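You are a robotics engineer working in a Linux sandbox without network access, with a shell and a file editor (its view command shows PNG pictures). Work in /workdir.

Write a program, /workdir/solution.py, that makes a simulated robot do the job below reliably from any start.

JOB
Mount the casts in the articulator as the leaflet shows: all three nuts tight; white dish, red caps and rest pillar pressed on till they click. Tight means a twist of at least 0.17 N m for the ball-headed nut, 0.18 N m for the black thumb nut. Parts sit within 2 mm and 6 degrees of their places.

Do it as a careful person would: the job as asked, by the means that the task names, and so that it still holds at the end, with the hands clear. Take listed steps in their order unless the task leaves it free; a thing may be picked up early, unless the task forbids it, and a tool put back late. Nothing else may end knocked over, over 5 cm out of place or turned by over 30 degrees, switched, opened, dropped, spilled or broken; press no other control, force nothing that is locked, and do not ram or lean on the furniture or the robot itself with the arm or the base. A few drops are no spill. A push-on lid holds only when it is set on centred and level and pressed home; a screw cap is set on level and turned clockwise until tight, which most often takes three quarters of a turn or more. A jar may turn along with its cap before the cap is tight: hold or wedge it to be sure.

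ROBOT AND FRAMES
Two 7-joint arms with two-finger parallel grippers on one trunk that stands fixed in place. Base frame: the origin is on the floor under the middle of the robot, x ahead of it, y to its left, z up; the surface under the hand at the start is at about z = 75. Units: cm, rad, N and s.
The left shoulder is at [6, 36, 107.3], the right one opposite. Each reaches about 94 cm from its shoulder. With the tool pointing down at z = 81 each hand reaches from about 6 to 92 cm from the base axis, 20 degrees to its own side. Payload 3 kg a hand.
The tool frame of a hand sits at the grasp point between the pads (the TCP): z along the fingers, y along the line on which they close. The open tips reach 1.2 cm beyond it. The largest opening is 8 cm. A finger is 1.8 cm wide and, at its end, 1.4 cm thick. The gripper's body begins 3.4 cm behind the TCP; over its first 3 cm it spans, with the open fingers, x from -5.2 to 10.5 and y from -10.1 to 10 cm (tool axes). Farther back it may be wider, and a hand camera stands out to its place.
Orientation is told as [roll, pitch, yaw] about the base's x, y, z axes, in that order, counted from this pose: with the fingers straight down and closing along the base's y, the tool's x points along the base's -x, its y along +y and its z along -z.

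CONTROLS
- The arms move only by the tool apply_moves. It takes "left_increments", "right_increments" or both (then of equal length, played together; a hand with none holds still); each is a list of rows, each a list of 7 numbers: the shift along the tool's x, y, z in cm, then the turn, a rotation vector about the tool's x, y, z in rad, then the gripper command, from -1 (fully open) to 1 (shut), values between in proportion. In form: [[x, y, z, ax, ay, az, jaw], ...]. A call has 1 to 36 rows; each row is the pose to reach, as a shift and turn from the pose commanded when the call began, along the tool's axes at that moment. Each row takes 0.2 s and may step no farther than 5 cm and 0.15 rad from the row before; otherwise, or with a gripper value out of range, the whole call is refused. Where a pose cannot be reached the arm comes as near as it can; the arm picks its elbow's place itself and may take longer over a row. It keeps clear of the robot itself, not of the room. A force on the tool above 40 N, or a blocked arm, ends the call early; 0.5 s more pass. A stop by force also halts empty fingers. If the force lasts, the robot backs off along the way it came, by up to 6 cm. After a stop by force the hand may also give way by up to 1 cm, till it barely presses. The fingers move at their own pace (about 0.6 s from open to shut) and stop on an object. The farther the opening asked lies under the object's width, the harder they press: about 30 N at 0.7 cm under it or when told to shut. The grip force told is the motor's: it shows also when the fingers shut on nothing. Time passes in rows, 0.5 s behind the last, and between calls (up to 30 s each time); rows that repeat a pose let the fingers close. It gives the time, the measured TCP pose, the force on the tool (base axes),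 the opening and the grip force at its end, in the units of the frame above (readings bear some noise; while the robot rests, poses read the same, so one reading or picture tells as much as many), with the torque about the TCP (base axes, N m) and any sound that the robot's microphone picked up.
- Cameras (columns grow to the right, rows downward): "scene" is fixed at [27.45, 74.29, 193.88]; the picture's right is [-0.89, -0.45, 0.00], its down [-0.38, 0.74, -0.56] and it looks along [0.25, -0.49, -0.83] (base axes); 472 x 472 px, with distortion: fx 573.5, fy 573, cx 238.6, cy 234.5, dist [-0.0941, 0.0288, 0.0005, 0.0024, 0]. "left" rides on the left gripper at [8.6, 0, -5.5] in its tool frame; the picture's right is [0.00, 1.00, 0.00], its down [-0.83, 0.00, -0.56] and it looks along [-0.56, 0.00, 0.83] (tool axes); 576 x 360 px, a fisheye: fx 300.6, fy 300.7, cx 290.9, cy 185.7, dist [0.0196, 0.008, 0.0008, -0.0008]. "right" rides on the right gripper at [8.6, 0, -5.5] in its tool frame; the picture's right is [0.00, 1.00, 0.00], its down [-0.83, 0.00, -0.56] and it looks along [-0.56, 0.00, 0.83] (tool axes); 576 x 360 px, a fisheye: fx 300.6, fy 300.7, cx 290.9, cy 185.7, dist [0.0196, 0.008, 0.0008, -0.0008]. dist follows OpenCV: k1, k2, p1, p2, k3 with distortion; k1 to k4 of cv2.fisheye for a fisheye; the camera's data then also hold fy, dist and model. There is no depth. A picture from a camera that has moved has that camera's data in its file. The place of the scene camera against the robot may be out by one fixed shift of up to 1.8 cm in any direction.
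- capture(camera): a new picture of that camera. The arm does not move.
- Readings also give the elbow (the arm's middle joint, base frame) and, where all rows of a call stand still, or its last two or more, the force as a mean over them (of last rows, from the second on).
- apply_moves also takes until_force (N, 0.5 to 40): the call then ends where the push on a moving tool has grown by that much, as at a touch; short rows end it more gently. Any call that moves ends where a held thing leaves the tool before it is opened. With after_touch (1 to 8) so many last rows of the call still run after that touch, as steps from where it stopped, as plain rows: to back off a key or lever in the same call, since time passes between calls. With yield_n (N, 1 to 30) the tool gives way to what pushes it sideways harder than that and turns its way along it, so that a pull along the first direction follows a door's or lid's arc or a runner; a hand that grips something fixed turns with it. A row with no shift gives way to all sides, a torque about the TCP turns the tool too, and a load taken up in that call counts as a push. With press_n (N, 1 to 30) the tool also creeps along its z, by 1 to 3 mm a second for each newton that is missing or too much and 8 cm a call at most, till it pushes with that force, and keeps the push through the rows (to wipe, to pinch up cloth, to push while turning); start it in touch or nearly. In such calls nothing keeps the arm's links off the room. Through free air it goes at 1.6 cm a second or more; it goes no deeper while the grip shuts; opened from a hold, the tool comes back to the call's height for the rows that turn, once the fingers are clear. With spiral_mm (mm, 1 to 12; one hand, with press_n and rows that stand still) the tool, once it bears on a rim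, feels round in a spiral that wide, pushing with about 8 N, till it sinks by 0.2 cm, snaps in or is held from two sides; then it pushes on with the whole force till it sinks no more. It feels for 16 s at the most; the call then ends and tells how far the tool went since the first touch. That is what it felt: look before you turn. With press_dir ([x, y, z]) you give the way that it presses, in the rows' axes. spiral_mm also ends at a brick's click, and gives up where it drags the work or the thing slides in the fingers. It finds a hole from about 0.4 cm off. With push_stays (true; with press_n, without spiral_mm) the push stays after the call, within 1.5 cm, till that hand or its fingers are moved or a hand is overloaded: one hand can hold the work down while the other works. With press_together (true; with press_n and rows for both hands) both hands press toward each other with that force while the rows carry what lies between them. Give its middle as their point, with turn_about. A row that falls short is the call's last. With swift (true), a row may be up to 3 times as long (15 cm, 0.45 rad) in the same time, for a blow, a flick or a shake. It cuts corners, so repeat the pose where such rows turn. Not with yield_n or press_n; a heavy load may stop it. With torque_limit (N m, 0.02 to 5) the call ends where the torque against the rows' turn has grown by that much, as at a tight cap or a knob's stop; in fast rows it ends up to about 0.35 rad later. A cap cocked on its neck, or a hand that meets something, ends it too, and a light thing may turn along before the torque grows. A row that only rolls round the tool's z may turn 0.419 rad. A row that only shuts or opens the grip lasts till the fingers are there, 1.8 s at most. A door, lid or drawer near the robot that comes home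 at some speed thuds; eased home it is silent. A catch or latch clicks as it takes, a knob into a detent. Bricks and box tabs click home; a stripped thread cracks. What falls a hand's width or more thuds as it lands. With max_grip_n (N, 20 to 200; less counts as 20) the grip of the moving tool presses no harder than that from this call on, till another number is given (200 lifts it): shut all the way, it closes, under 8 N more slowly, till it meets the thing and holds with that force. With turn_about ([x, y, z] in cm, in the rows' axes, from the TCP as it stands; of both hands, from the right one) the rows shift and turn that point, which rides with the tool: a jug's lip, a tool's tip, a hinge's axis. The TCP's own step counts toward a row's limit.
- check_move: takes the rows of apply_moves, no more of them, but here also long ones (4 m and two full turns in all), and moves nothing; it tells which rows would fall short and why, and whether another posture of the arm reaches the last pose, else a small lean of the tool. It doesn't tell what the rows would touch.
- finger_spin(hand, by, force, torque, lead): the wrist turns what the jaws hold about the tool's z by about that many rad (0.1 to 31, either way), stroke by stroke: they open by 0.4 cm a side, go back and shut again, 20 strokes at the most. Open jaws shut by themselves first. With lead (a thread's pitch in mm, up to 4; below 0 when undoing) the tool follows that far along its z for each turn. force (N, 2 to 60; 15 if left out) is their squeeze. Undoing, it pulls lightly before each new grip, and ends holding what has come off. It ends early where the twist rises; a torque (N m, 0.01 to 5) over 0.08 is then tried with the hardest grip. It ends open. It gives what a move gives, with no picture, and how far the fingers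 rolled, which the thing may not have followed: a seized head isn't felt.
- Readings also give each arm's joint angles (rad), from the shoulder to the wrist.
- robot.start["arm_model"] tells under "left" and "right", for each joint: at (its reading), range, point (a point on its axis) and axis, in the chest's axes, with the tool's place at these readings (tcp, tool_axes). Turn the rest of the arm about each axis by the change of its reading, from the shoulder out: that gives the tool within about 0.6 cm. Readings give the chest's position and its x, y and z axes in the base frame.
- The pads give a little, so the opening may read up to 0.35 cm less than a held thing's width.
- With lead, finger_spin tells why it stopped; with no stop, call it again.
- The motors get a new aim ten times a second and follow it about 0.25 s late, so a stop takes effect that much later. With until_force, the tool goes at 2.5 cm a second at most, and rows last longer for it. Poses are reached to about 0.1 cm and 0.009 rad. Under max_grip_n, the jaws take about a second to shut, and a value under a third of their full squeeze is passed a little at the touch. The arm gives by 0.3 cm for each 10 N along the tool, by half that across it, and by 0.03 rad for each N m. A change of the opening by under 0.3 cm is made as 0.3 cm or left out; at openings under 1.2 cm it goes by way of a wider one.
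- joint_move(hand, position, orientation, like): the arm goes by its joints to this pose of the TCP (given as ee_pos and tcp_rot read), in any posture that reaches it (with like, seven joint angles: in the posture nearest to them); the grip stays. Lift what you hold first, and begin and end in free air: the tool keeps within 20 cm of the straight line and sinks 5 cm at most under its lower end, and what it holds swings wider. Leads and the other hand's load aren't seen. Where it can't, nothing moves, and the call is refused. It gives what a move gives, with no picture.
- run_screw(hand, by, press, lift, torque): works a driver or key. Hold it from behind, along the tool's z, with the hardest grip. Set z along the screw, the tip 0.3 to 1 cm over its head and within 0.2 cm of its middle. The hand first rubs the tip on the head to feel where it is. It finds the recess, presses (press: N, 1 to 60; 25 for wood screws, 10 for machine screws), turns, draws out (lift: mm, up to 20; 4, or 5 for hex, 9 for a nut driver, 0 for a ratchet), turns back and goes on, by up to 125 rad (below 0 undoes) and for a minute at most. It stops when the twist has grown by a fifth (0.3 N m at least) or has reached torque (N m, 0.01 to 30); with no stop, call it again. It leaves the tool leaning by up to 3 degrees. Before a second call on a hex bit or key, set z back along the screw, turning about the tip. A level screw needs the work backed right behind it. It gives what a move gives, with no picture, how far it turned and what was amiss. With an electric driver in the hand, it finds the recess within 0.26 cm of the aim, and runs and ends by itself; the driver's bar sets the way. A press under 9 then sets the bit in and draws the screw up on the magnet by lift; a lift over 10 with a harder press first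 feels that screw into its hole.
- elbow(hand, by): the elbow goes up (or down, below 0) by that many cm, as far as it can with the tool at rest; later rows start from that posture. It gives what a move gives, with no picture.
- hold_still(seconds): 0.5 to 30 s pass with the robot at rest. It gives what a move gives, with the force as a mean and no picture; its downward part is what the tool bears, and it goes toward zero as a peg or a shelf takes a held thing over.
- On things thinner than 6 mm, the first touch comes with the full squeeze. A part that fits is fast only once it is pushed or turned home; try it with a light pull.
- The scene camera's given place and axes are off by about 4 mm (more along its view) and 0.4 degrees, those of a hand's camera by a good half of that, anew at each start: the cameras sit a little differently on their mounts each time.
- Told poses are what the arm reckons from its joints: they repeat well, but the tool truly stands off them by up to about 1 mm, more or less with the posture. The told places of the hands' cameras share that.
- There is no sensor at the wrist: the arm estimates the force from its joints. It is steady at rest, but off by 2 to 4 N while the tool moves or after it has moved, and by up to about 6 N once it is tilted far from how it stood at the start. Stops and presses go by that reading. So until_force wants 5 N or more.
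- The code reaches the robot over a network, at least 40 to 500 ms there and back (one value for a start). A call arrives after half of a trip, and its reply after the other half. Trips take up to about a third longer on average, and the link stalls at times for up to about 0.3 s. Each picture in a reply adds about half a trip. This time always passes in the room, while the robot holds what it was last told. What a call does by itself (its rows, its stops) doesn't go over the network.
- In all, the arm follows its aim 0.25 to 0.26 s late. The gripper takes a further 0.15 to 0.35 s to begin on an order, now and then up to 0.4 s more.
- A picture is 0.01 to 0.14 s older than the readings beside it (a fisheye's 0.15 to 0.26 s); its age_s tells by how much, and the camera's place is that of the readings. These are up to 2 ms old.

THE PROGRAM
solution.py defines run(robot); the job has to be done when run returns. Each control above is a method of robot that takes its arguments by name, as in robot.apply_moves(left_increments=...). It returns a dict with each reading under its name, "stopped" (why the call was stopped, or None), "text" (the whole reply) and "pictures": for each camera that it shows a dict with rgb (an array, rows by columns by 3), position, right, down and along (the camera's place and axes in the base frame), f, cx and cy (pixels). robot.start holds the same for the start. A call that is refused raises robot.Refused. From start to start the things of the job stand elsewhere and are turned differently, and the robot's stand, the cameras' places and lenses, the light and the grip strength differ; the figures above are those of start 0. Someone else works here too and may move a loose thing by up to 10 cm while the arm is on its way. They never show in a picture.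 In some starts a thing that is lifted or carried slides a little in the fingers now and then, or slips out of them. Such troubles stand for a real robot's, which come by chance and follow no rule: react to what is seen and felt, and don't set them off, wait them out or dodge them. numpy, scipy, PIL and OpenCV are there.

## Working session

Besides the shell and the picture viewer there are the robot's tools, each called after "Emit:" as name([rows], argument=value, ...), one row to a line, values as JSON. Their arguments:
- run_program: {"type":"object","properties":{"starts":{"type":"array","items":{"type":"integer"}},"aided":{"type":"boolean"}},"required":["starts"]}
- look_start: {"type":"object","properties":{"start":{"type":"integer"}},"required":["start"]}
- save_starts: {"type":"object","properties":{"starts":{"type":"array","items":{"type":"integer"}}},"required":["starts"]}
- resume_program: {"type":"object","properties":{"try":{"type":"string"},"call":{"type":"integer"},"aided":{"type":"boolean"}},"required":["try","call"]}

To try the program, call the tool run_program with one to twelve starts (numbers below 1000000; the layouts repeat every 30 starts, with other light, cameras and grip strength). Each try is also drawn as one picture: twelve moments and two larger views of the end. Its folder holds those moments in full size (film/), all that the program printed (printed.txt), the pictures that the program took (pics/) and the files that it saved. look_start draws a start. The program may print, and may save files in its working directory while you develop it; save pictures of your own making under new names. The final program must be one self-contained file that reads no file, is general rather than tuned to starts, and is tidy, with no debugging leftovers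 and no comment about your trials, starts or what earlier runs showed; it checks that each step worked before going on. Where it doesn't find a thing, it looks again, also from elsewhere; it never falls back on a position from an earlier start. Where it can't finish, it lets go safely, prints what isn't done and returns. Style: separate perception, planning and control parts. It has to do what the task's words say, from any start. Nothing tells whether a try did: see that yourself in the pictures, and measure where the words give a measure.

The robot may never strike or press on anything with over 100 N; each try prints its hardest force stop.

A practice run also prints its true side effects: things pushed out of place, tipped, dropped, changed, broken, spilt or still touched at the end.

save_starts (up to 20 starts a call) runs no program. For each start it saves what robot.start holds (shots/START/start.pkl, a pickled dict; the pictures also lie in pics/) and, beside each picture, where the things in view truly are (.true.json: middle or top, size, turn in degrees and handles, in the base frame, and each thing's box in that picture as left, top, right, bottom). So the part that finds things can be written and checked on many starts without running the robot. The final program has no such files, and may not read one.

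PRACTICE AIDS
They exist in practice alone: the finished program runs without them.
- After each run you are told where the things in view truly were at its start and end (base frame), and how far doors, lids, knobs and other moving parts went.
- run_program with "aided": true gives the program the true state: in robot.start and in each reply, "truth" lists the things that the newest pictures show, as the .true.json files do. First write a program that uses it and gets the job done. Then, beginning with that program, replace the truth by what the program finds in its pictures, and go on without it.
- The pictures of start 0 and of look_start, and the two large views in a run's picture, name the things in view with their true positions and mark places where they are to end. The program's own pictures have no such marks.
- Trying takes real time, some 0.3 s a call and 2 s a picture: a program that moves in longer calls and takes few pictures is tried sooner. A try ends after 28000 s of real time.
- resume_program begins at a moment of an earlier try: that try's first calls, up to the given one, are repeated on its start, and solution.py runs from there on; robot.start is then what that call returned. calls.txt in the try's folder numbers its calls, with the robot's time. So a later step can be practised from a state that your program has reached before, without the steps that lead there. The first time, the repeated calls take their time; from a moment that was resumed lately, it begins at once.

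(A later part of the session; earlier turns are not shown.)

```bash
cd /workdir; wc -l src/*; cat src/55_plan.py
```

```text
    15 src/00_head.py
   285 src/10_geometry.py
   246 src/20_parts.py
   276 src/30_camera.py
   155 src/35_desk.py
   342 src/40_finder.py
   230 src/50_kinematics.py
   358 src/55_plan.py
   175 src/60_arm.py
   150 src/70_lookout.py
   291 src/80_handler.py
   194 src/90_job.py
  2717 total


# =============================================================================
# Planning: grasps, and the moves that bring a part to its place
# =============================================================================

HOLDER = Shape().body(rectangle(1.1, 1.1), 0, 2.8)
RELEASE_SPARE = 0.9         # how far the fingers open to let go
PRESS_GIVE = 0.25           # how far a part may slide up between the pads while it is pressed home
FIRST_TURN = 3.5            # rad by which a nut is turned before it is let go for the first time
EASY = 7.0                  # a way that costs more is worth a stop on the table


def obstacles_of(scene, without=None):
    clouds = [(apply(part.pose, part.kind.shape.skin), 0.4 if part in scene.loose else 0.08) for part in scene.others(without)]
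    return Obstacles(scene.desk, clouds + [(apply(pose, HOLDER.skin), 0.1) for pose in scene.holders])


@dataclass
class Grasps:
    """Many grasps of one kind of part: the tool's poses in the part's axes, how they come about, how poor each hold is."""
    tools: np.ndarray
    widths: np.ndarray
    pitches: np.ndarray
    bearings: np.ndarray
    costs: np.ndarray


PAD_POINTS = ((0, 0.3), (0, 0.6), (0, 0.8), (0, 0.92), (0.3, 0.7), (-0.3, 0.7), (0.5, 0.92), (-0.5, 0.92))
PITCHES = np.arange(-24, 24) * 7.5 * DEG
YAWS = np.arange(24) * 15 * DEG


@lru_cache(None)
def grasps_of(kind):
    rows = []
    for rank, grip in enumerate(kind.grips):
        for pitch, (x, z) in itertools.product(PITCHES, PAD_POINTS):
            tool = tool_pose([0, 0, 0], np.pi / 2, pitch) @ pose_at([-x, 0, -z])
            for bearing in grip.bearings or YAWS:
                cost = 0.5 * rank + z + 4 * abs(x)
                rows.append((pose_at(grip.point, about_z(bearing)) @ tool, grip.width, pitch, bearing, cost))
    return Grasps(*map(np.array, zip(*rows)))


def fits_in_hand(kind, grasp, width):
    """Whether the hand touches the part with its pads alone."""
    fingers, rest, _, _ = hand_model(round(width + 0.5, 1))
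    local = apply(inverse(grasp), kind.shape.skin)
    return fingers.distance(local).min() > 0 and rest.distance(local).min() > 0.3


def effort(arm, tools):
    """How much each tool pose is to be avoided, for its slant and for the arm's sake."""
    roll, lean = np.arcsin(np.abs(tools[..., 2, 1]).clip(0, 1)), np.arccos((-tools[..., 2, 2]).clip(-1, 1))
    corners = np.array([[0, 0, 1.2], [10.6, 0, -4.9], [-5.2, 0, -4.3], [0, 10.1, -3.5], [0, -10.1, -3.5]])
    heights = tools[..., 2, :3] @ corners.T + tools[..., 2, 3, None]
    heights[..., 0] -= 0.9 * np.abs(tools[..., 2, 0])
    cost = (lean / (25 * DEG)) ** 2 + (roll / (8 * DEG)) ** 2 + arm.kinematics.strain(tools)
    return np.where((lean < 56 * DEG) & (heights.min(-1) > TABLE_Z), cost, np.inf)


def equivalents(kind, pose):
    """All the poses in which the part looks and fits the same."""
    yaws = np.arange(kind.symmetry) * 2 * np.pi / kind.symmetry if kind.symmetry else YAWS
    return np.array([pose @ pose_at([0, 0, 0], about_z(yaw)) for yaw in yaws])


@lru_cache(None)
def outcomes(kind, bearing):
    """For each tilt at which the part may be let go: the tilt at which it comes to rest, and the risk on the way."""
    ends, count = kind.settling(bearing), len(TILTS)
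    risks = np.full(count, np.inf)
    for k, end in enumerate(ends):
        fall = abs(wrap(TILTS[k] - TILTS[end]))
        doubt = int(max(3, 0.6 * fall / TILT_STEP))
        if end >= 0 and fall < 40 * DEG and ends[k - doubt] == ends[(k + doubt) % count] == end:
            risks[k] = (fall / (8 * DEG)) ** 2
    return wrap(TILTS[ends]), risks


def free_spots(scene, part):
    """Plain, level places with room for the part and a hand, and how much each is to be avoided."""
    desk, size = scene.desk, min(part.kind.shape.radius, 7.5)
    spots = np.stack(np.meshgrid(np.arange(desk.front, desk.front + 45, 1.5), np.arange(desk.right + 14, desk.left, 1.5)), -1)
    spots = spots[(desk.room(spots) > size + 4) & (np.abs(desk.inside_mats(spots)) > size + 1.2)]
    things = [apply(other.pose, other.kind.shape.skin[::3]) for other in scene.others(part)]
    things += [apply(pose, HOLDER.corners) for pose in scene.holders]
    gap = KDTree(np.vstack(things)[:, :2]).query(spots)[0] - size
    plain = KDTree(desk.rough).query(spots)[0] - size
    away = KDTree(apply(scene.site, LOWER.shape.skin)[:, :2]).query(spots)[0] - size
    costs = (0.6 * np.maximum(6 - gap, 0) + 3 * np.maximum(1.5 - plain, 0) + 0.6 * np.maximum(11 - away, 0)
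             + 0.03 * np.linalg.norm(spots - part.middle[:2], axis=1) + 0.03 * away
             + 3 * np.maximum(2.5 - gap, 0) + 3 * np.maximum(5 - away, 0))
    usable = (gap > 0.8) & (away > 2.8)
    return spots[usable], costs[usable]


@dataclass
class Move:
    """One arm takes a part by a grasp and brings it to a target."""
    arm: object
    grasp: np.ndarray           # the tool's pose in the part's axes
    width: float
    opening: float              # with which the fingers come down
    target: np.ndarray          # the part's pose when it is let go
    settled: np.ndarray = None  # its pose after that, if this is only a stop on the way


class Planner:
    """Chooses how to move one part: straight to its place if a grasp allows that, else to where one will."""

    def __init__(self, arms, scene, part, shunned=()):
        self.arms, self.scene, self.part, self.kind, self.shunned = arms, scene, part, part.kind, shunned
        self.grasps = grasps_of(part.kind)
        self.obstacles = obstacles_of(scene, without=part)
        self.known = {}

    def pick_costs(self, arm):
        tools = self.part.pose @ self.grasps.tools
        costs = self.grasps.costs + effort(arm, tools) + 0.3 * arm.parked
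        for name, axes in self.shunned:
            costs += 4.0 * (name == arm.name) * (np.abs(np.einsum('nij,ij->nj', tools[:, :3, :3], axes)).min(1) > 0.95)
        return costs

    def feasible(self, arm, tool, opening):
        key = (arm.name, round(opening, 1), tool[:3].round(2).tobytes())
            self.known[key] = self.obstacles.admit_descent(tool, opening) and self.obstacles.admit_arm(arm.kinematics, tool)

    def pick_opening(self, arm, number):
        """The widest opening with which this grasp can be taken, or None."""
        key = (arm.name, number)
            grasp, width = self.grasps.tools[number], self.grasps.widths[number]
            openings, tool = [min(8.0, width + spare) for spare in (1.8, 1.2, 0.7)], self.part.pose @ grasp
            good = self.feasible(arm, tool, openings[-1]) and fits_in_hand(self.kind, grasp, width)
            self.known[key] = next(o for o in openings if self.feasible(arm, tool, o)) if good else None

    def move_for(self, arm, number, target, settled=None):
        grasp, width, opening = self.grasps.tools[number], self.grasps.widths[number], self.pick_opening(arm, number)
        if opening and self.feasible(arm, target @ grasp, min(8.0, width + RELEASE_SPARE)):
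            return Move(arm, grasp, width, opening, target, settled)
        return None

    def cheapest_first(self, costs, limit=np.inf):
        """Goes through the arms' tables of costs together, and yields an arm and a place in its table."""
        table = np.array(costs)
        for flat in np.argsort(table, axis=None)[:(table < limit).sum()]:
            k, *index = np.unravel_index(flat, table.shape)
            yield self.arms[k], *index

    def can_pick(self):
        options = self.cheapest_first([self.pick_costs(arm) for arm in self.arms], EASY)
        return any(self.pick_opening(arm, number) for arm, number in options)

    def direct(self, place, screwed=False, limit=np.inf):
        """The easiest move straight to the place. A part that is screwed is held along its axis."""
        goals, costs = equivalents(self.kind, place), []
        numbers = np.flatnonzero(self.grasps.tools[:, 2, 2] < (-0.999 if screwed else -0.55))
        tools = goals[:, None] @ self.grasps.tools[numbers]
        for arm in self.arms:
            if screwed:
                low, high = arm.kinematics.limits[6]
                twist = arm.kinematics.estimate(tools)[1] - arm.side * FIRST_TURN / 2
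                turned = 4 * np.maximum(np.abs(twist - (low + high) / 2) - 0.6, 0)
            else:
                turned = 0.8 * (1 + tools[..., :3, 0] @ self.scene.frame.pose[:3, 1])
            costs.append(self.pick_costs(arm)[numbers] + 2 * effort(arm, tools) + turned)
        moves = (self.move_for(arm, numbers[k], goals[goal]) for arm, goal, k in self.cheapest_first(costs, limit))
        return next(filter(None, moves), None)

    def elsewhere(self, pose):
        """A planner for the part as it would lie at this pose."""
        rest = replace(self.scene, loose=[other for other in self.scene.loose if other is not self.part])
        return Planner(self.arms, rest, Part(self.kind, steadied(self.kind, pose)))

    def stopover(self, place=None):
        """The easiest move to a free spot on which the part comes to rest upright, or from which it can be turned upright.

        Given a place, it prefers a spot from which one move will take the part there.
        """
        grasps, kind = self.grasps, self.kind
        pitches = PITCHES[np.abs(PITCHES) < 56 * DEG]
        tilts = np.round((pitches[:, None] - grasps.pitches) / TILT_STEP).astype(int) % len(TILTS)
        rests, risks = np.zeros(tilts.shape), np.zeros(tilts.shape)
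        for bearing in np.unique(grasps.bearings):
            same = grasps.bearings == bearing
            rests[:, same], risks[:, same] = (table[tilts[:, same]] for table in outcomes(kind, bearing))
        tipped = np.abs(rests)
        shared = (pitches[:, None] / (25 * DEG)) ** 2 + risks + np.where(tipped < 0.1, 0, 4 + 7 * tipped)
        spots, hopeless = free_spots(self.scene, self.part), set()
        for arm, row, number in self.cheapest_first([self.pick_costs(arm) + shared for arm in self.arms]):
            sort = (arm.name, row, tilts[row, number], grasps.costs[number])
            if sort not in hopeless and self.pick_opening(arm, number):
                released, settled = (kind.laid(tilt, grasps.bearings[number])
                                     for tilt in (TILTS[tilts[row, number]], rests[row, number]))
                moves = [self.move_for(arm, number, spot @ released, spot @ settled)
                         for spot in self.landings(arm, number, released, settled, *spots)]
                moves = list(filter(None, moves))
                if moves:
                    return next((move for move in moves if place is None or self.elsewhere(move.settled).direct(place)), moves[0])
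                hopeless.add(sort)
        return None

    def landings(self, arm, number, released, settled, spots, spot_costs):
        """The best spots and turns for setting the part down with this grasp."""
        grasp, yaws = self.grasps.tools[number], YAWS[::2]
        costs = spot_costs + 2 * effort(arm, np.array([tool_pose([x, y, MAT_Z + 2]) for x, y in spots]))
        best = np.argsort(costs)[:60:4]
        poses = np.array([pose_at([*spot, self.scene.desk.level(spot)], about_z(yaw)) for spot in spots[best] for yaw in yaws])
        tools = poses @ released @ grasp
        twisting = arm.kinematics.estimate(tools)[1] - arm.kinematics.estimate(self.part.pose @ grasp)[1]
        costs = np.repeat(costs[best], len(yaws)) + effort(arm, tools) + 0.2 * np.abs(twisting)
        if self.kind.symmetry == 1:
            costs += 1 - (poses @ settled)[:, :3, 1] @ self.scene.site[:3, 1]
        if abs(settled[2, 2]) < 0.9:
            x, y, _ = apply(settled, self.kind.grips[0].point)
            righting = poses @ tool_pose([x, y, 1.6], np.arctan2(settled[1, 2], settled[0, 2]), 45 * DEG)
            costs += effort(arm, righting) + [4.0 * (not self.obstacles.admit(tool, 3.0, 0.3)) for tool in righting]
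        return poses[np.argsort(costs)[:min(12, np.isfinite(costs).sum())]]

    def toward(self, place, screwed, stops):
        """The next move toward the place, after so many stops on the way; or None."""
        if self.part.in_holder or (stops and not self.kind.stands):
            limit = np.inf
        else:
            limit = EASY * (1 + 0.3 * stops if self.kind.stands else 2.2)
        return (self.direct(place, screwed, limit) or self.stopover(None if self.kind.stands else place)
                or self.direct(place, screwed))


@dataclass
class Shove:
    """One arm's shut fingertips come down behind a part and push it along the desk."""
    arm: object
    start: np.ndarray
    end: np.ndarray


def shove_for(arms, scene, part):
    """The easiest push that takes a part which the hands can't get round to where they can; or None."""
    shape, desk = part.kind.shape, scene.desk
    others, everything = obstacles_of(scene, without=part), obstacles_of(scene)
    centre, options = apply(part.pose, shape.centroid), []
    for bearing in YAWS:
        way = about_z(bearing)[:, 0]
        free = list(itertools.takewhile(lambda s: others.admit_part(shape, shifted(part.pose, s * way + 0.3 * UP), 0.0)
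                                        and desk.room(centre + s * way) > shape.radius, range(1, 11)))
        for length, arm, yaw, pitch in itertools.product(free[3::3], arms, bearing + YAWS[::6], (0, 20 * DEG, -20 * DEG)):
            tool = tool_pose([*centre[:2], desk.level(centre) + FINGERTIP + 0.3 + 0.6 * abs(pitch)], yaw, pitch)
            cost = effort(arm, np.array([shifted(tool, -3 * way), shifted(tool, length * way)])).sum() + 0.15 * length
            options += [(cost, arm, tool, bearing, length)] * int(np.isfinite(cost))

    @lru_cache(None)
    def helps(bearing, length):
        return Planner(arms, scene, part).elsewhere(shifted(part.pose, length * about_z(bearing)[:, 0])).can_pick()
    for _, arm, tool, bearing, length in sorted(options, key=lambda option: option[0]):
        way = about_z(bearing)[:, 0]
        behind = (shifted(tool, -s * way) for s in np.arange(1.2, shape.radius + 2.6, 0.25))
        start = next((pose for pose in behind if everything.admit(pose, 0.0)), None)
        if start is not None and everything.admit_descent(start, 0.0):
            path = [shifted(start, s * way) for s in range(length + 2)]
            if (all(others.admit(pose, 0.0) for pose in path) and others.admit_arm(arm.kinematics, start)
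                    and helps(bearing, length)):
                return Shove(arm, start, shifted(start, (length + 0.6) * way))
    return None


def part_that_blocks(arms, scene, part, plan):
    """A loose part without which the plan for this part would succeed, or None."""
    def distance(other):
        return np.linalg.norm(other.middle - [part.middle, scene.frame.middle], axis=1).min() - other.kind.shape.radius
    for other in sorted(scene.loose, key=distance)[:7]:
        without = replace(scene, loose=[each for each in scene.loose if each is not other])
        if other is not part and not other.in_holder and plan(Planner(arms, without, part)):
            return other
    return None


def crowding(parts, pose):
    """Those of the parts that lie too near to a lower frame at this pose."""
    outline = Solids([body * [1, 1, 100] - 50 * UP for body in LOWER.shape.bodies[:2]])
    return [part for part in parts if outline.distance(apply(inverse(pose) @ part.pose, part.kind.shape.corners)).min() < 2.6]


def choose_site(arms, scene):
    """Where the lower frame should stand for both arms to work on it: where it is, if that will do."""
    desk, now = scene.desk, scene.frame.pose
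    xs, ys = np.arange(desk.front + 10, max(now[0, 3], 50), 1.0), np.arange(-16, 17, 1.0)
    yaws = {yaw_of(now), -np.pi / 2} if abs(wrap(yaw_of(now) + np.pi / 2)) < 0.6 else {-np.pi / 2}
    sites = [now] + [pose_at([x, y, TABLE_Z], about_z(yaw)) for x, y, yaw in itertools.product(xs, ys, yaws)]
    probes = [pose_at(place, about_z(np.pi / 2) @ DOWN) for place in ((-HINGE_X, HINGE_Y, 12), (HINGE_X, HINGE_Y, 12), (0, NOSE_Y, 4))]
    costs = sum(arm.kinematics.strain(np.array(sites) @ probe) for arm in arms for probe in probes)
    costs = costs + [0.1 * gap_between(site, now)[0] + 2.0 * (site is not now) for site in sites]
    best = (np.inf, now)
    for k in np.argsort(costs)[:np.isfinite(costs).sum()]:
        if costs[k] >= best[0]:
            break
        outline = apply(sites[k], LOWER.shape.corners[:24])
        if sites[k] is now or (desk.inside_mats(outline).max() < -1.2 and desk.room(outline).min() > 2.5):
            best = min(best, (costs[k] + 1.5 * len(crowding(scene.loose, sites[k])), sites[k]), key=lambda option: option[0])
    return best[1]


def part_in_the_way(arms, scene):
    """A loose part that lies on the frame's site, or so near that the growing articulator would shut it in; or None."""
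    crowded = crowding(scene.loose, scene.site)
    if scene.site is not scene.frame.pose:
        crowded += crowding(scene.loose, scene.frame.pose)
    for part in scene.loose:
        if part not in crowded and np.linalg.norm(part.middle - scene.site[:3, 3]) < 20:
            last = max(k for k, step in enumerate(LEAFLET) if step.kind is part.kind)
            built = [Part(step.kind, pose_at(step.place)) for step in LEAFLET[:last]]
            if not Planner(arms, Scene(scene.desk, Part(LOWER, scene.site), [part], built), part).can_pick():
                crowded.append(part)
    return min((part for part in crowded if not part.in_holder), key=lambda part: -part.kind.shape.radius, default=None)


def sight_lines(arm, point, distance):
    """Tool poses from which the hand's camera sees the point from this distance, and the slant of each sight."""
    poses, slants = [], []
    for yaw, pitch, slant in itertools.product(YAWS, np.array([-30, -15, 0, 15, 30, 45]) * DEG, (-0.2, 0.0, 0.15)):
        tool = tool_pose([0, 0, 0], yaw, pitch)
        poses.append(shifted(tool, point - apply(tool @ arm.mount, distance * np.array([0, np.sin(slant), np.cos(slant)]))))
        slants.append(slant)
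    return np.array(poses), np.array(slants)


def viewpoints(arm, scene, part, last, farther=0.0):
    """Two tool poses that show the part from different sides; the second one is turned much like `last`."""
    shape = part.kind.shape
    point = apply(part.pose, [0, 0, shape.corners[:, 2].max() - 2.5]) if part.in_holder else part.middle
    poses, slants = sight_lines(arm, point, 12.5 + farther + (2.0 if part.in_holder else shape.radius))
    sights = unit((poses @ arm.mount)[:, :3, 3] - point)
    base = 0.6 * effort(arm, poses) + 3 * np.abs(slants) + 30 * (sights[:, 2] - 0.83) ** 2
    twists = arm.kinematics.estimate(poses)[1]
    obstacles, chosen = obstacles_of(scene), []
    screens = [other for other in scene.others(part) if np.linalg.norm(other.middle - point) < 22]
    probes = apply(part.pose, shape.filling[:20])
    for _ in range(2):
        costs = base + 1.5 * np.abs(twists - arm.kinematics.estimate(poses[chosen[-1]] if chosen else last)[1])
        for k in chosen:
            costs = costs + 15 * np.maximum(0.62 - np.linalg.norm(sights - sights[k], axis=1), 0)
        best = (np.inf, None)
        for k in np.argsort(costs)[:np.isfinite(costs).sum()]:
            if costs[k] >= best[0]:
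                break
            if obstacles.admit(poses[k], 8.0, 0.8) and obstacles.admit_arm(arm.kinematics, poses[k]):
                eye = (poses[k] @ arm.mount)[:3, 3]
                hidden = sum(other.kind.shape.solids.hide(apply(inverse(other.pose), probes), apply(inverse(other.pose), eye)).mean()
                             for other in screens)
                best = min(best, (costs[k] + 10 * hidden, k))
        if best[1] is not None:
            chosen.append(best[1])
    return [poses[k] for k in chosen[::-1]]
```

```bash
cd /workdir; cat src/90_job.py; cat dev/t13.py; cat dev/t10.py
```

```text
# =============================================================================
# The job
# =============================================================================

class Job:
    """Goes through the leaflet, and tries again where a step goes wrong."""

    ATTEMPTS = 8

    def __init__(self, robot):
        self.refused = robot.Refused
        self.arms = [Arm(robot, 'left'), Arm(robot, 'right')]
        self.lookout = Lookout(self.arms)
        self.scene = self.handler = self.fastener = self.fitting = None
        self.shunned = []       # grasps that have failed in the present step

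    def persist(self, action, *arguments):
        """Carries the action out, starting it afresh after each setback."""
        self.shunned = []
        for _ in range(self.ATTEMPTS):
            try:
                return action(*arguments)
            except (Setback, self.refused) as setback:
                reason = str(setback)
                print(f'Trying again: {reason}.')
                self.free_hands()
        raise Failure(reason)

    def free_hands(self):
        """Puts back what is still held."""
        handler = self.handler
        if handler and handler.load:
            try:
                handler.put_back()
            except (Setback, self.refused):
                handler.give_up_load()

    def take(self, part, plan, clearing=True):
        """Looks at the part and picks it up for the move that `plan` asks of a planner. Returns that move."""
        def move_of(arms):
            return plan(Planner(arms, self.scene, part, self.shunned))

        if part.rating < TRUSTED:
            self.lookout.search(part)
        move = move_of(self.arms)
        for _ in range(2):
            arm = move.arm if move else self.arms[int(part.middle[1] < 0)]
            pictures = self.lookout.inspect(arm, part, part.pose @ move.grasp if move else arm.pose)
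            move = move_of([arm]) or move_of(self.arms)
            if move and move.arm is arm:
                self.shunned.append((arm.name, (part.pose @ move.grasp)[:3, :3]))
                self.handler.pick(part, move, pictures)
                self.shunned.pop()
                return move
        if clearing:
            self.make_room(part, plan)
        raise Setback(f'the hands had no room to move the {part.kind.name}')

    def make_room(self, part, plan):
        """Moves away the loose part that shuts this one in, or else pushes this one into the open."""
        blocker = part_that_blocks(self.arms, self.scene, part, plan)
        shove = None if blocker or part.in_holder else shove_for(self.arms, self.scene, part)
        if blocker:
            self.move_aside(blocker, clearing=False)
        elif shove:
            self.handler.shove(part, shove)

    def move_aside(self, part, clearing=True):
        move = self.take(part, Planner.stopover, clearing)
        self.handler.set_down(move.target @ move.grasp, move.settled)

    def start(self):
        self.lookout.survey()
        self.scene = self.lookout.scene
        self.handler, self.fastener = Handler(self.lookout), Fastener(self.scene)

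    def set_up(self):
        """Step 1: the lower frame stands where both arms reach it, with room around it."""
        scene = self.scene
        if scene.frame.rating < TRUSTED:
            self.lookout.search(scene.frame)
        site = scene.site = choose_site(self.arms, scene)
        for _ in scene.loose:
            part = part_in_the_way(self.arms, scene)
            if part is None:
                break
            self.move_aside(part)
        if site is not scene.frame.pose:
            move = self.take(scene.frame, lambda planner: planner.direct(site))
            self.handler.set_down(move.target @ move.grasp, site)
        for arm in sorted(self.arms, key=lambda arm: arm.parked):
            self.lookout.calibrate(arm)
        if gap_between(scene.frame.pose, site)[0] > 2.5:
            raise Setback('the lower frame does not stand where it should')

    def fetch(self, step):
        """Takes up a part for the step, by way of the desk where it has to be turned upright or handed over."""
        scene = self.scene
        parts = [part for part in scene.loose if part.kind is step.kind]
        part = min(parts, key=lambda part: (part.rating < TRUSTED, np.linalg.norm(part.middle - scene.frame.middle)))
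        for stops in range(6):
            scene.site = scene.frame.pose
            place = shifted(scene.site @ scene.place_of(step), -PRESS_GIVE * step.clicks * UP)
            move = self.take(part, lambda planner: planner.toward(place, step.twist > 0, stops))
            if move.settled is None:
                return
            self.handler.set_down(move.target @ move.grasp, move.settled)
        raise Setback(f'the {step.kind.name} could not be turned upright')

    def put_in(self, step):
        self.fetch(step)
        self.fitting = self.handler.insert(step)
        try:
            if step.twist:
                self.fastener.start_thread(self.fitting)
            elif step.clicks:
                self.fastener.press_home(self.fitting)
        finally:
            self.handler.let_go()

    def mount(self, step):
        """Puts the step's part in, makes it fast and checks it."""
        scene, fastener = self.scene, self.fastener
        if scene.frame.rating < TRUSTED:
            self.lookout.relocate()
        if not self.fitting:
            self.put_in(step)
        fitting = self.fitting
        if step.twist:
            fastener.screw_down(fitting)
        elif step.clicks and not fitting.fast:
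            fastener.poke_home(fitting)
        fit = self.lookout.measure_mounted(fitting.arm, step, fitting.part, fitting.place)
        if not self.is_done(fitting, fit):
            self.prepare_retry(fitting, fit)
            raise Setback(f'the {step.kind.name} is not home')
        if step.kind is THUMB_NUT and not fitting.squared:
            fastener.square_plate(fitting)
            return self.mount(step)
        measured = blend(fitting.place, fit.pose, 0.5 * sits_right(step.kind, fit, fitting.place))
        scene.mount(fitting.part, squared(measured, step.place[2]))
        self.fitting = None

    @staticmethod
    def is_done(fitting, fit):
        step, right = fitting.step, sits_right(fitting.step.kind, fit, fitting.place)
        if step.twist:
            return fitting.fast and (right or fit.score < FITTING)
        return fitting.fast if step.clicks else right

    def prepare_retry(self, fitting, fit):
        """A nut that sits on its thread stays there to be turned on; any other part is to be taken up again."""
        step = fitting.step
        aside, height = offset_from(step.kind, fit, fitting.place)
        if not (step.twist and fit.score > FITTING and aside < 0.5):
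            fitting.part.pose, self.fitting = self.scene.frame.pose @ fit.pose, None
        elif height > step.entry - 0.15:
            self.fastener.restart_thread(fitting)

    def plumb_pin(self):
        step = next(step for step in LEAFLET if step.kind is PIN)
        arm = min(self.arms, key=lambda arm: arm.parked)
        above = self.fastener.across(arm, np.add(step.place, 16 * UP), np.pi / 2)
        self.lookout.track([self.lookout.look_from(arm, above)], self.scene.seat_of(step))
        self.fastener.plumb(arm, step)

    def work(self):
        self.persist(self.start)
        self.persist(self.set_up)
        for step in LEAFLET:
            self.persist(self.mount, step)
        self.persist(self.plumb_pin)

    def withdraw(self):
        self.free_hands()
        for arm in self.arms:
            try:
                arm.park(self.scene and obstacles_of(self.scene))
            except (Setback, self.refused) as setback:
                print(f'The {arm.name} arm is not parked: {setback}.')


def run(robot):
    job = Job(robot)
    try:
        job.work()
        print('The casts are mounted.')
    except Failure as failure:
        left = [step.kind.name for step in LEAFLET[len(job.scene.mounted) if job.scene else 0:]]
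        print(f'Stopped: {failure}. Not done: {", ".join(left) or "setting the pin plumb"}.')
    finally:
        job.withdraw()
from t10 import *
import warnings; warnings.simplefilter('ignore')
rng=np.random.default_rng(int(sys.argv[1])); tot=0
for k in KINDS.values():
    if sys.argv[1]=='0': print(k.name,[round(tilt_of(r)/DEG) for r in k.rests],end='; ')
for run in sys.argv[2:]:
    st,_=loadcalls(run); arms=[Arm(FakeRobot(st),h) for h in('left','right')]
    for n,step in enumerate(LEAFLET):
        kind=step.kind
        for trial in range(4):
            scene=state(run,n); part=[p for p in scene.loose if p.kind is kind][0]; obs=obstacles_of(scene,part); home=part.middle
            r=rng.integers(len(kind.rests)) if kind.shape.radius<2.6 else 1 if kind.slender else 0
            while True:
                place=home+rng.uniform(0,1)**.6*(scene.frame.middle-home)+rng.normal(0,3,3); yaw=rng.uniform(0,6.3)
                part.pose=steadied(kind,pose_at([*place[:2],scene.desk.level(place)],about_z(yaw))@kind.rests[r])
                if obs.admit_part(kind.shape,shifted(part.pose,.1*UP),0.0): break
            t=tilt_of(part.pose); c=chain(arms,scene,part,step); tot+=1
            if 'NONE' in c or c.count('|')>3 or 'NOVIEW' in c: print(run[4:],kind.name,f't{t/DEG:.0f}',place[:2].round(),apply(inverse(scene.frame.pose),place)[:2].round(),c[:150])
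print(tot)
from lib import *
import time
def chain(arms,scene,part,step):
    out=[]; t0=time.time()
    stops=0
    for _ in range(7):
        m=Planner(arms,scene,part).toward(scene.frame.pose@scene.place_of(step),step.twist>0,stops)
        if not m:
            b=part_that_blocks(arms,scene,part,lambda p:p.toward(scene.frame.pose@scene.place_of(step),step.twist>0,stops))
            if b:
                m=Planner(arms,scene,b).stopover(); out.append(f'clear {b.kind.name} {m and m.settled[:2,3].round()}')
                if not m: break
                b.pose=m.settled; continue
            s=shove_for(arms,scene,part)
            if not s: out.append('NONE'); break
            d=(s.end-s.start)[:3,3]; out.append(f'shove {s.arm.name[0]} {d[:2].round()} lean {np.arccos(-s.start[2,2])/DEG:.0f}'); part.pose=shifted(part.pose,d-.6*unit(d)); continue
        a,b=part.pose@m.grasp,m.target@m.grasp
        out.append(f"{m.arm.name[0]} {np.arccos(-a[2,2])/DEG*np.sign(a[2,0]):.0f}/{np.arccos(-b[2,2])/DEG*np.sign(b[2,0]):.0f} z{m.grasp[2,3]:.1f}"+('' if m.settled is None else f' t{tilt_of(m.settled)/DEG:.0f}@{m.target[0,3]:.0f},{m.target[1,3]:.0f}')+(' NOVIEW' if len(viewpoints(m.arm,scene,part,a))<2 else ''))
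        if m.settled is None: break
        part.pose=steadied(part.kind,m.settled); stops+=1
    return ' | '.join(out)+f' {time.time()-t0:.0f}s'
if __name__=='__main__':
    rng=np.random.default_rng(1)
    for run,n,kind in(('018_start45',2,POST),('018_start42',1,POST),('018_start42',12,PIN),('018_start60',12,PIN)):
        st,_=loadcalls(run); arms=[Arm(FakeRobot(st),h) for h in('left','right')]
        for trial in range(6):
            scene=state(run,n); part=[p for p in scene.loose if p.kind is kind][0]; obs=obstacles_of(scene,part); home=part.middle
            while True:
                place=home+rng.uniform(.1,1)*(scene.frame.middle-home)+rng.normal(0,4,3); yaw=rng.uniform(0,6.3)
                if run=='018_start45' and trial==0: place,yaw=np.array([71.05,-7.1,0]),210*DEG
                part.pose=steadied(kind,pose_at([*place[:2],scene.desk.level(place)],about_z(yaw))@kind.rests[1])
                if obs.admit_part(kind.shape,shifted(part.pose,.1*UP),0.0) or (run=='018_start45' and trial==0): break
            print(run,kind.name,place[:2].round(),round(yaw/DEG),'d%.0f'%np.linalg.norm((place-scene.frame.middle)[:2]),chain(arms,scene,part,LEAFLET[n]))
```

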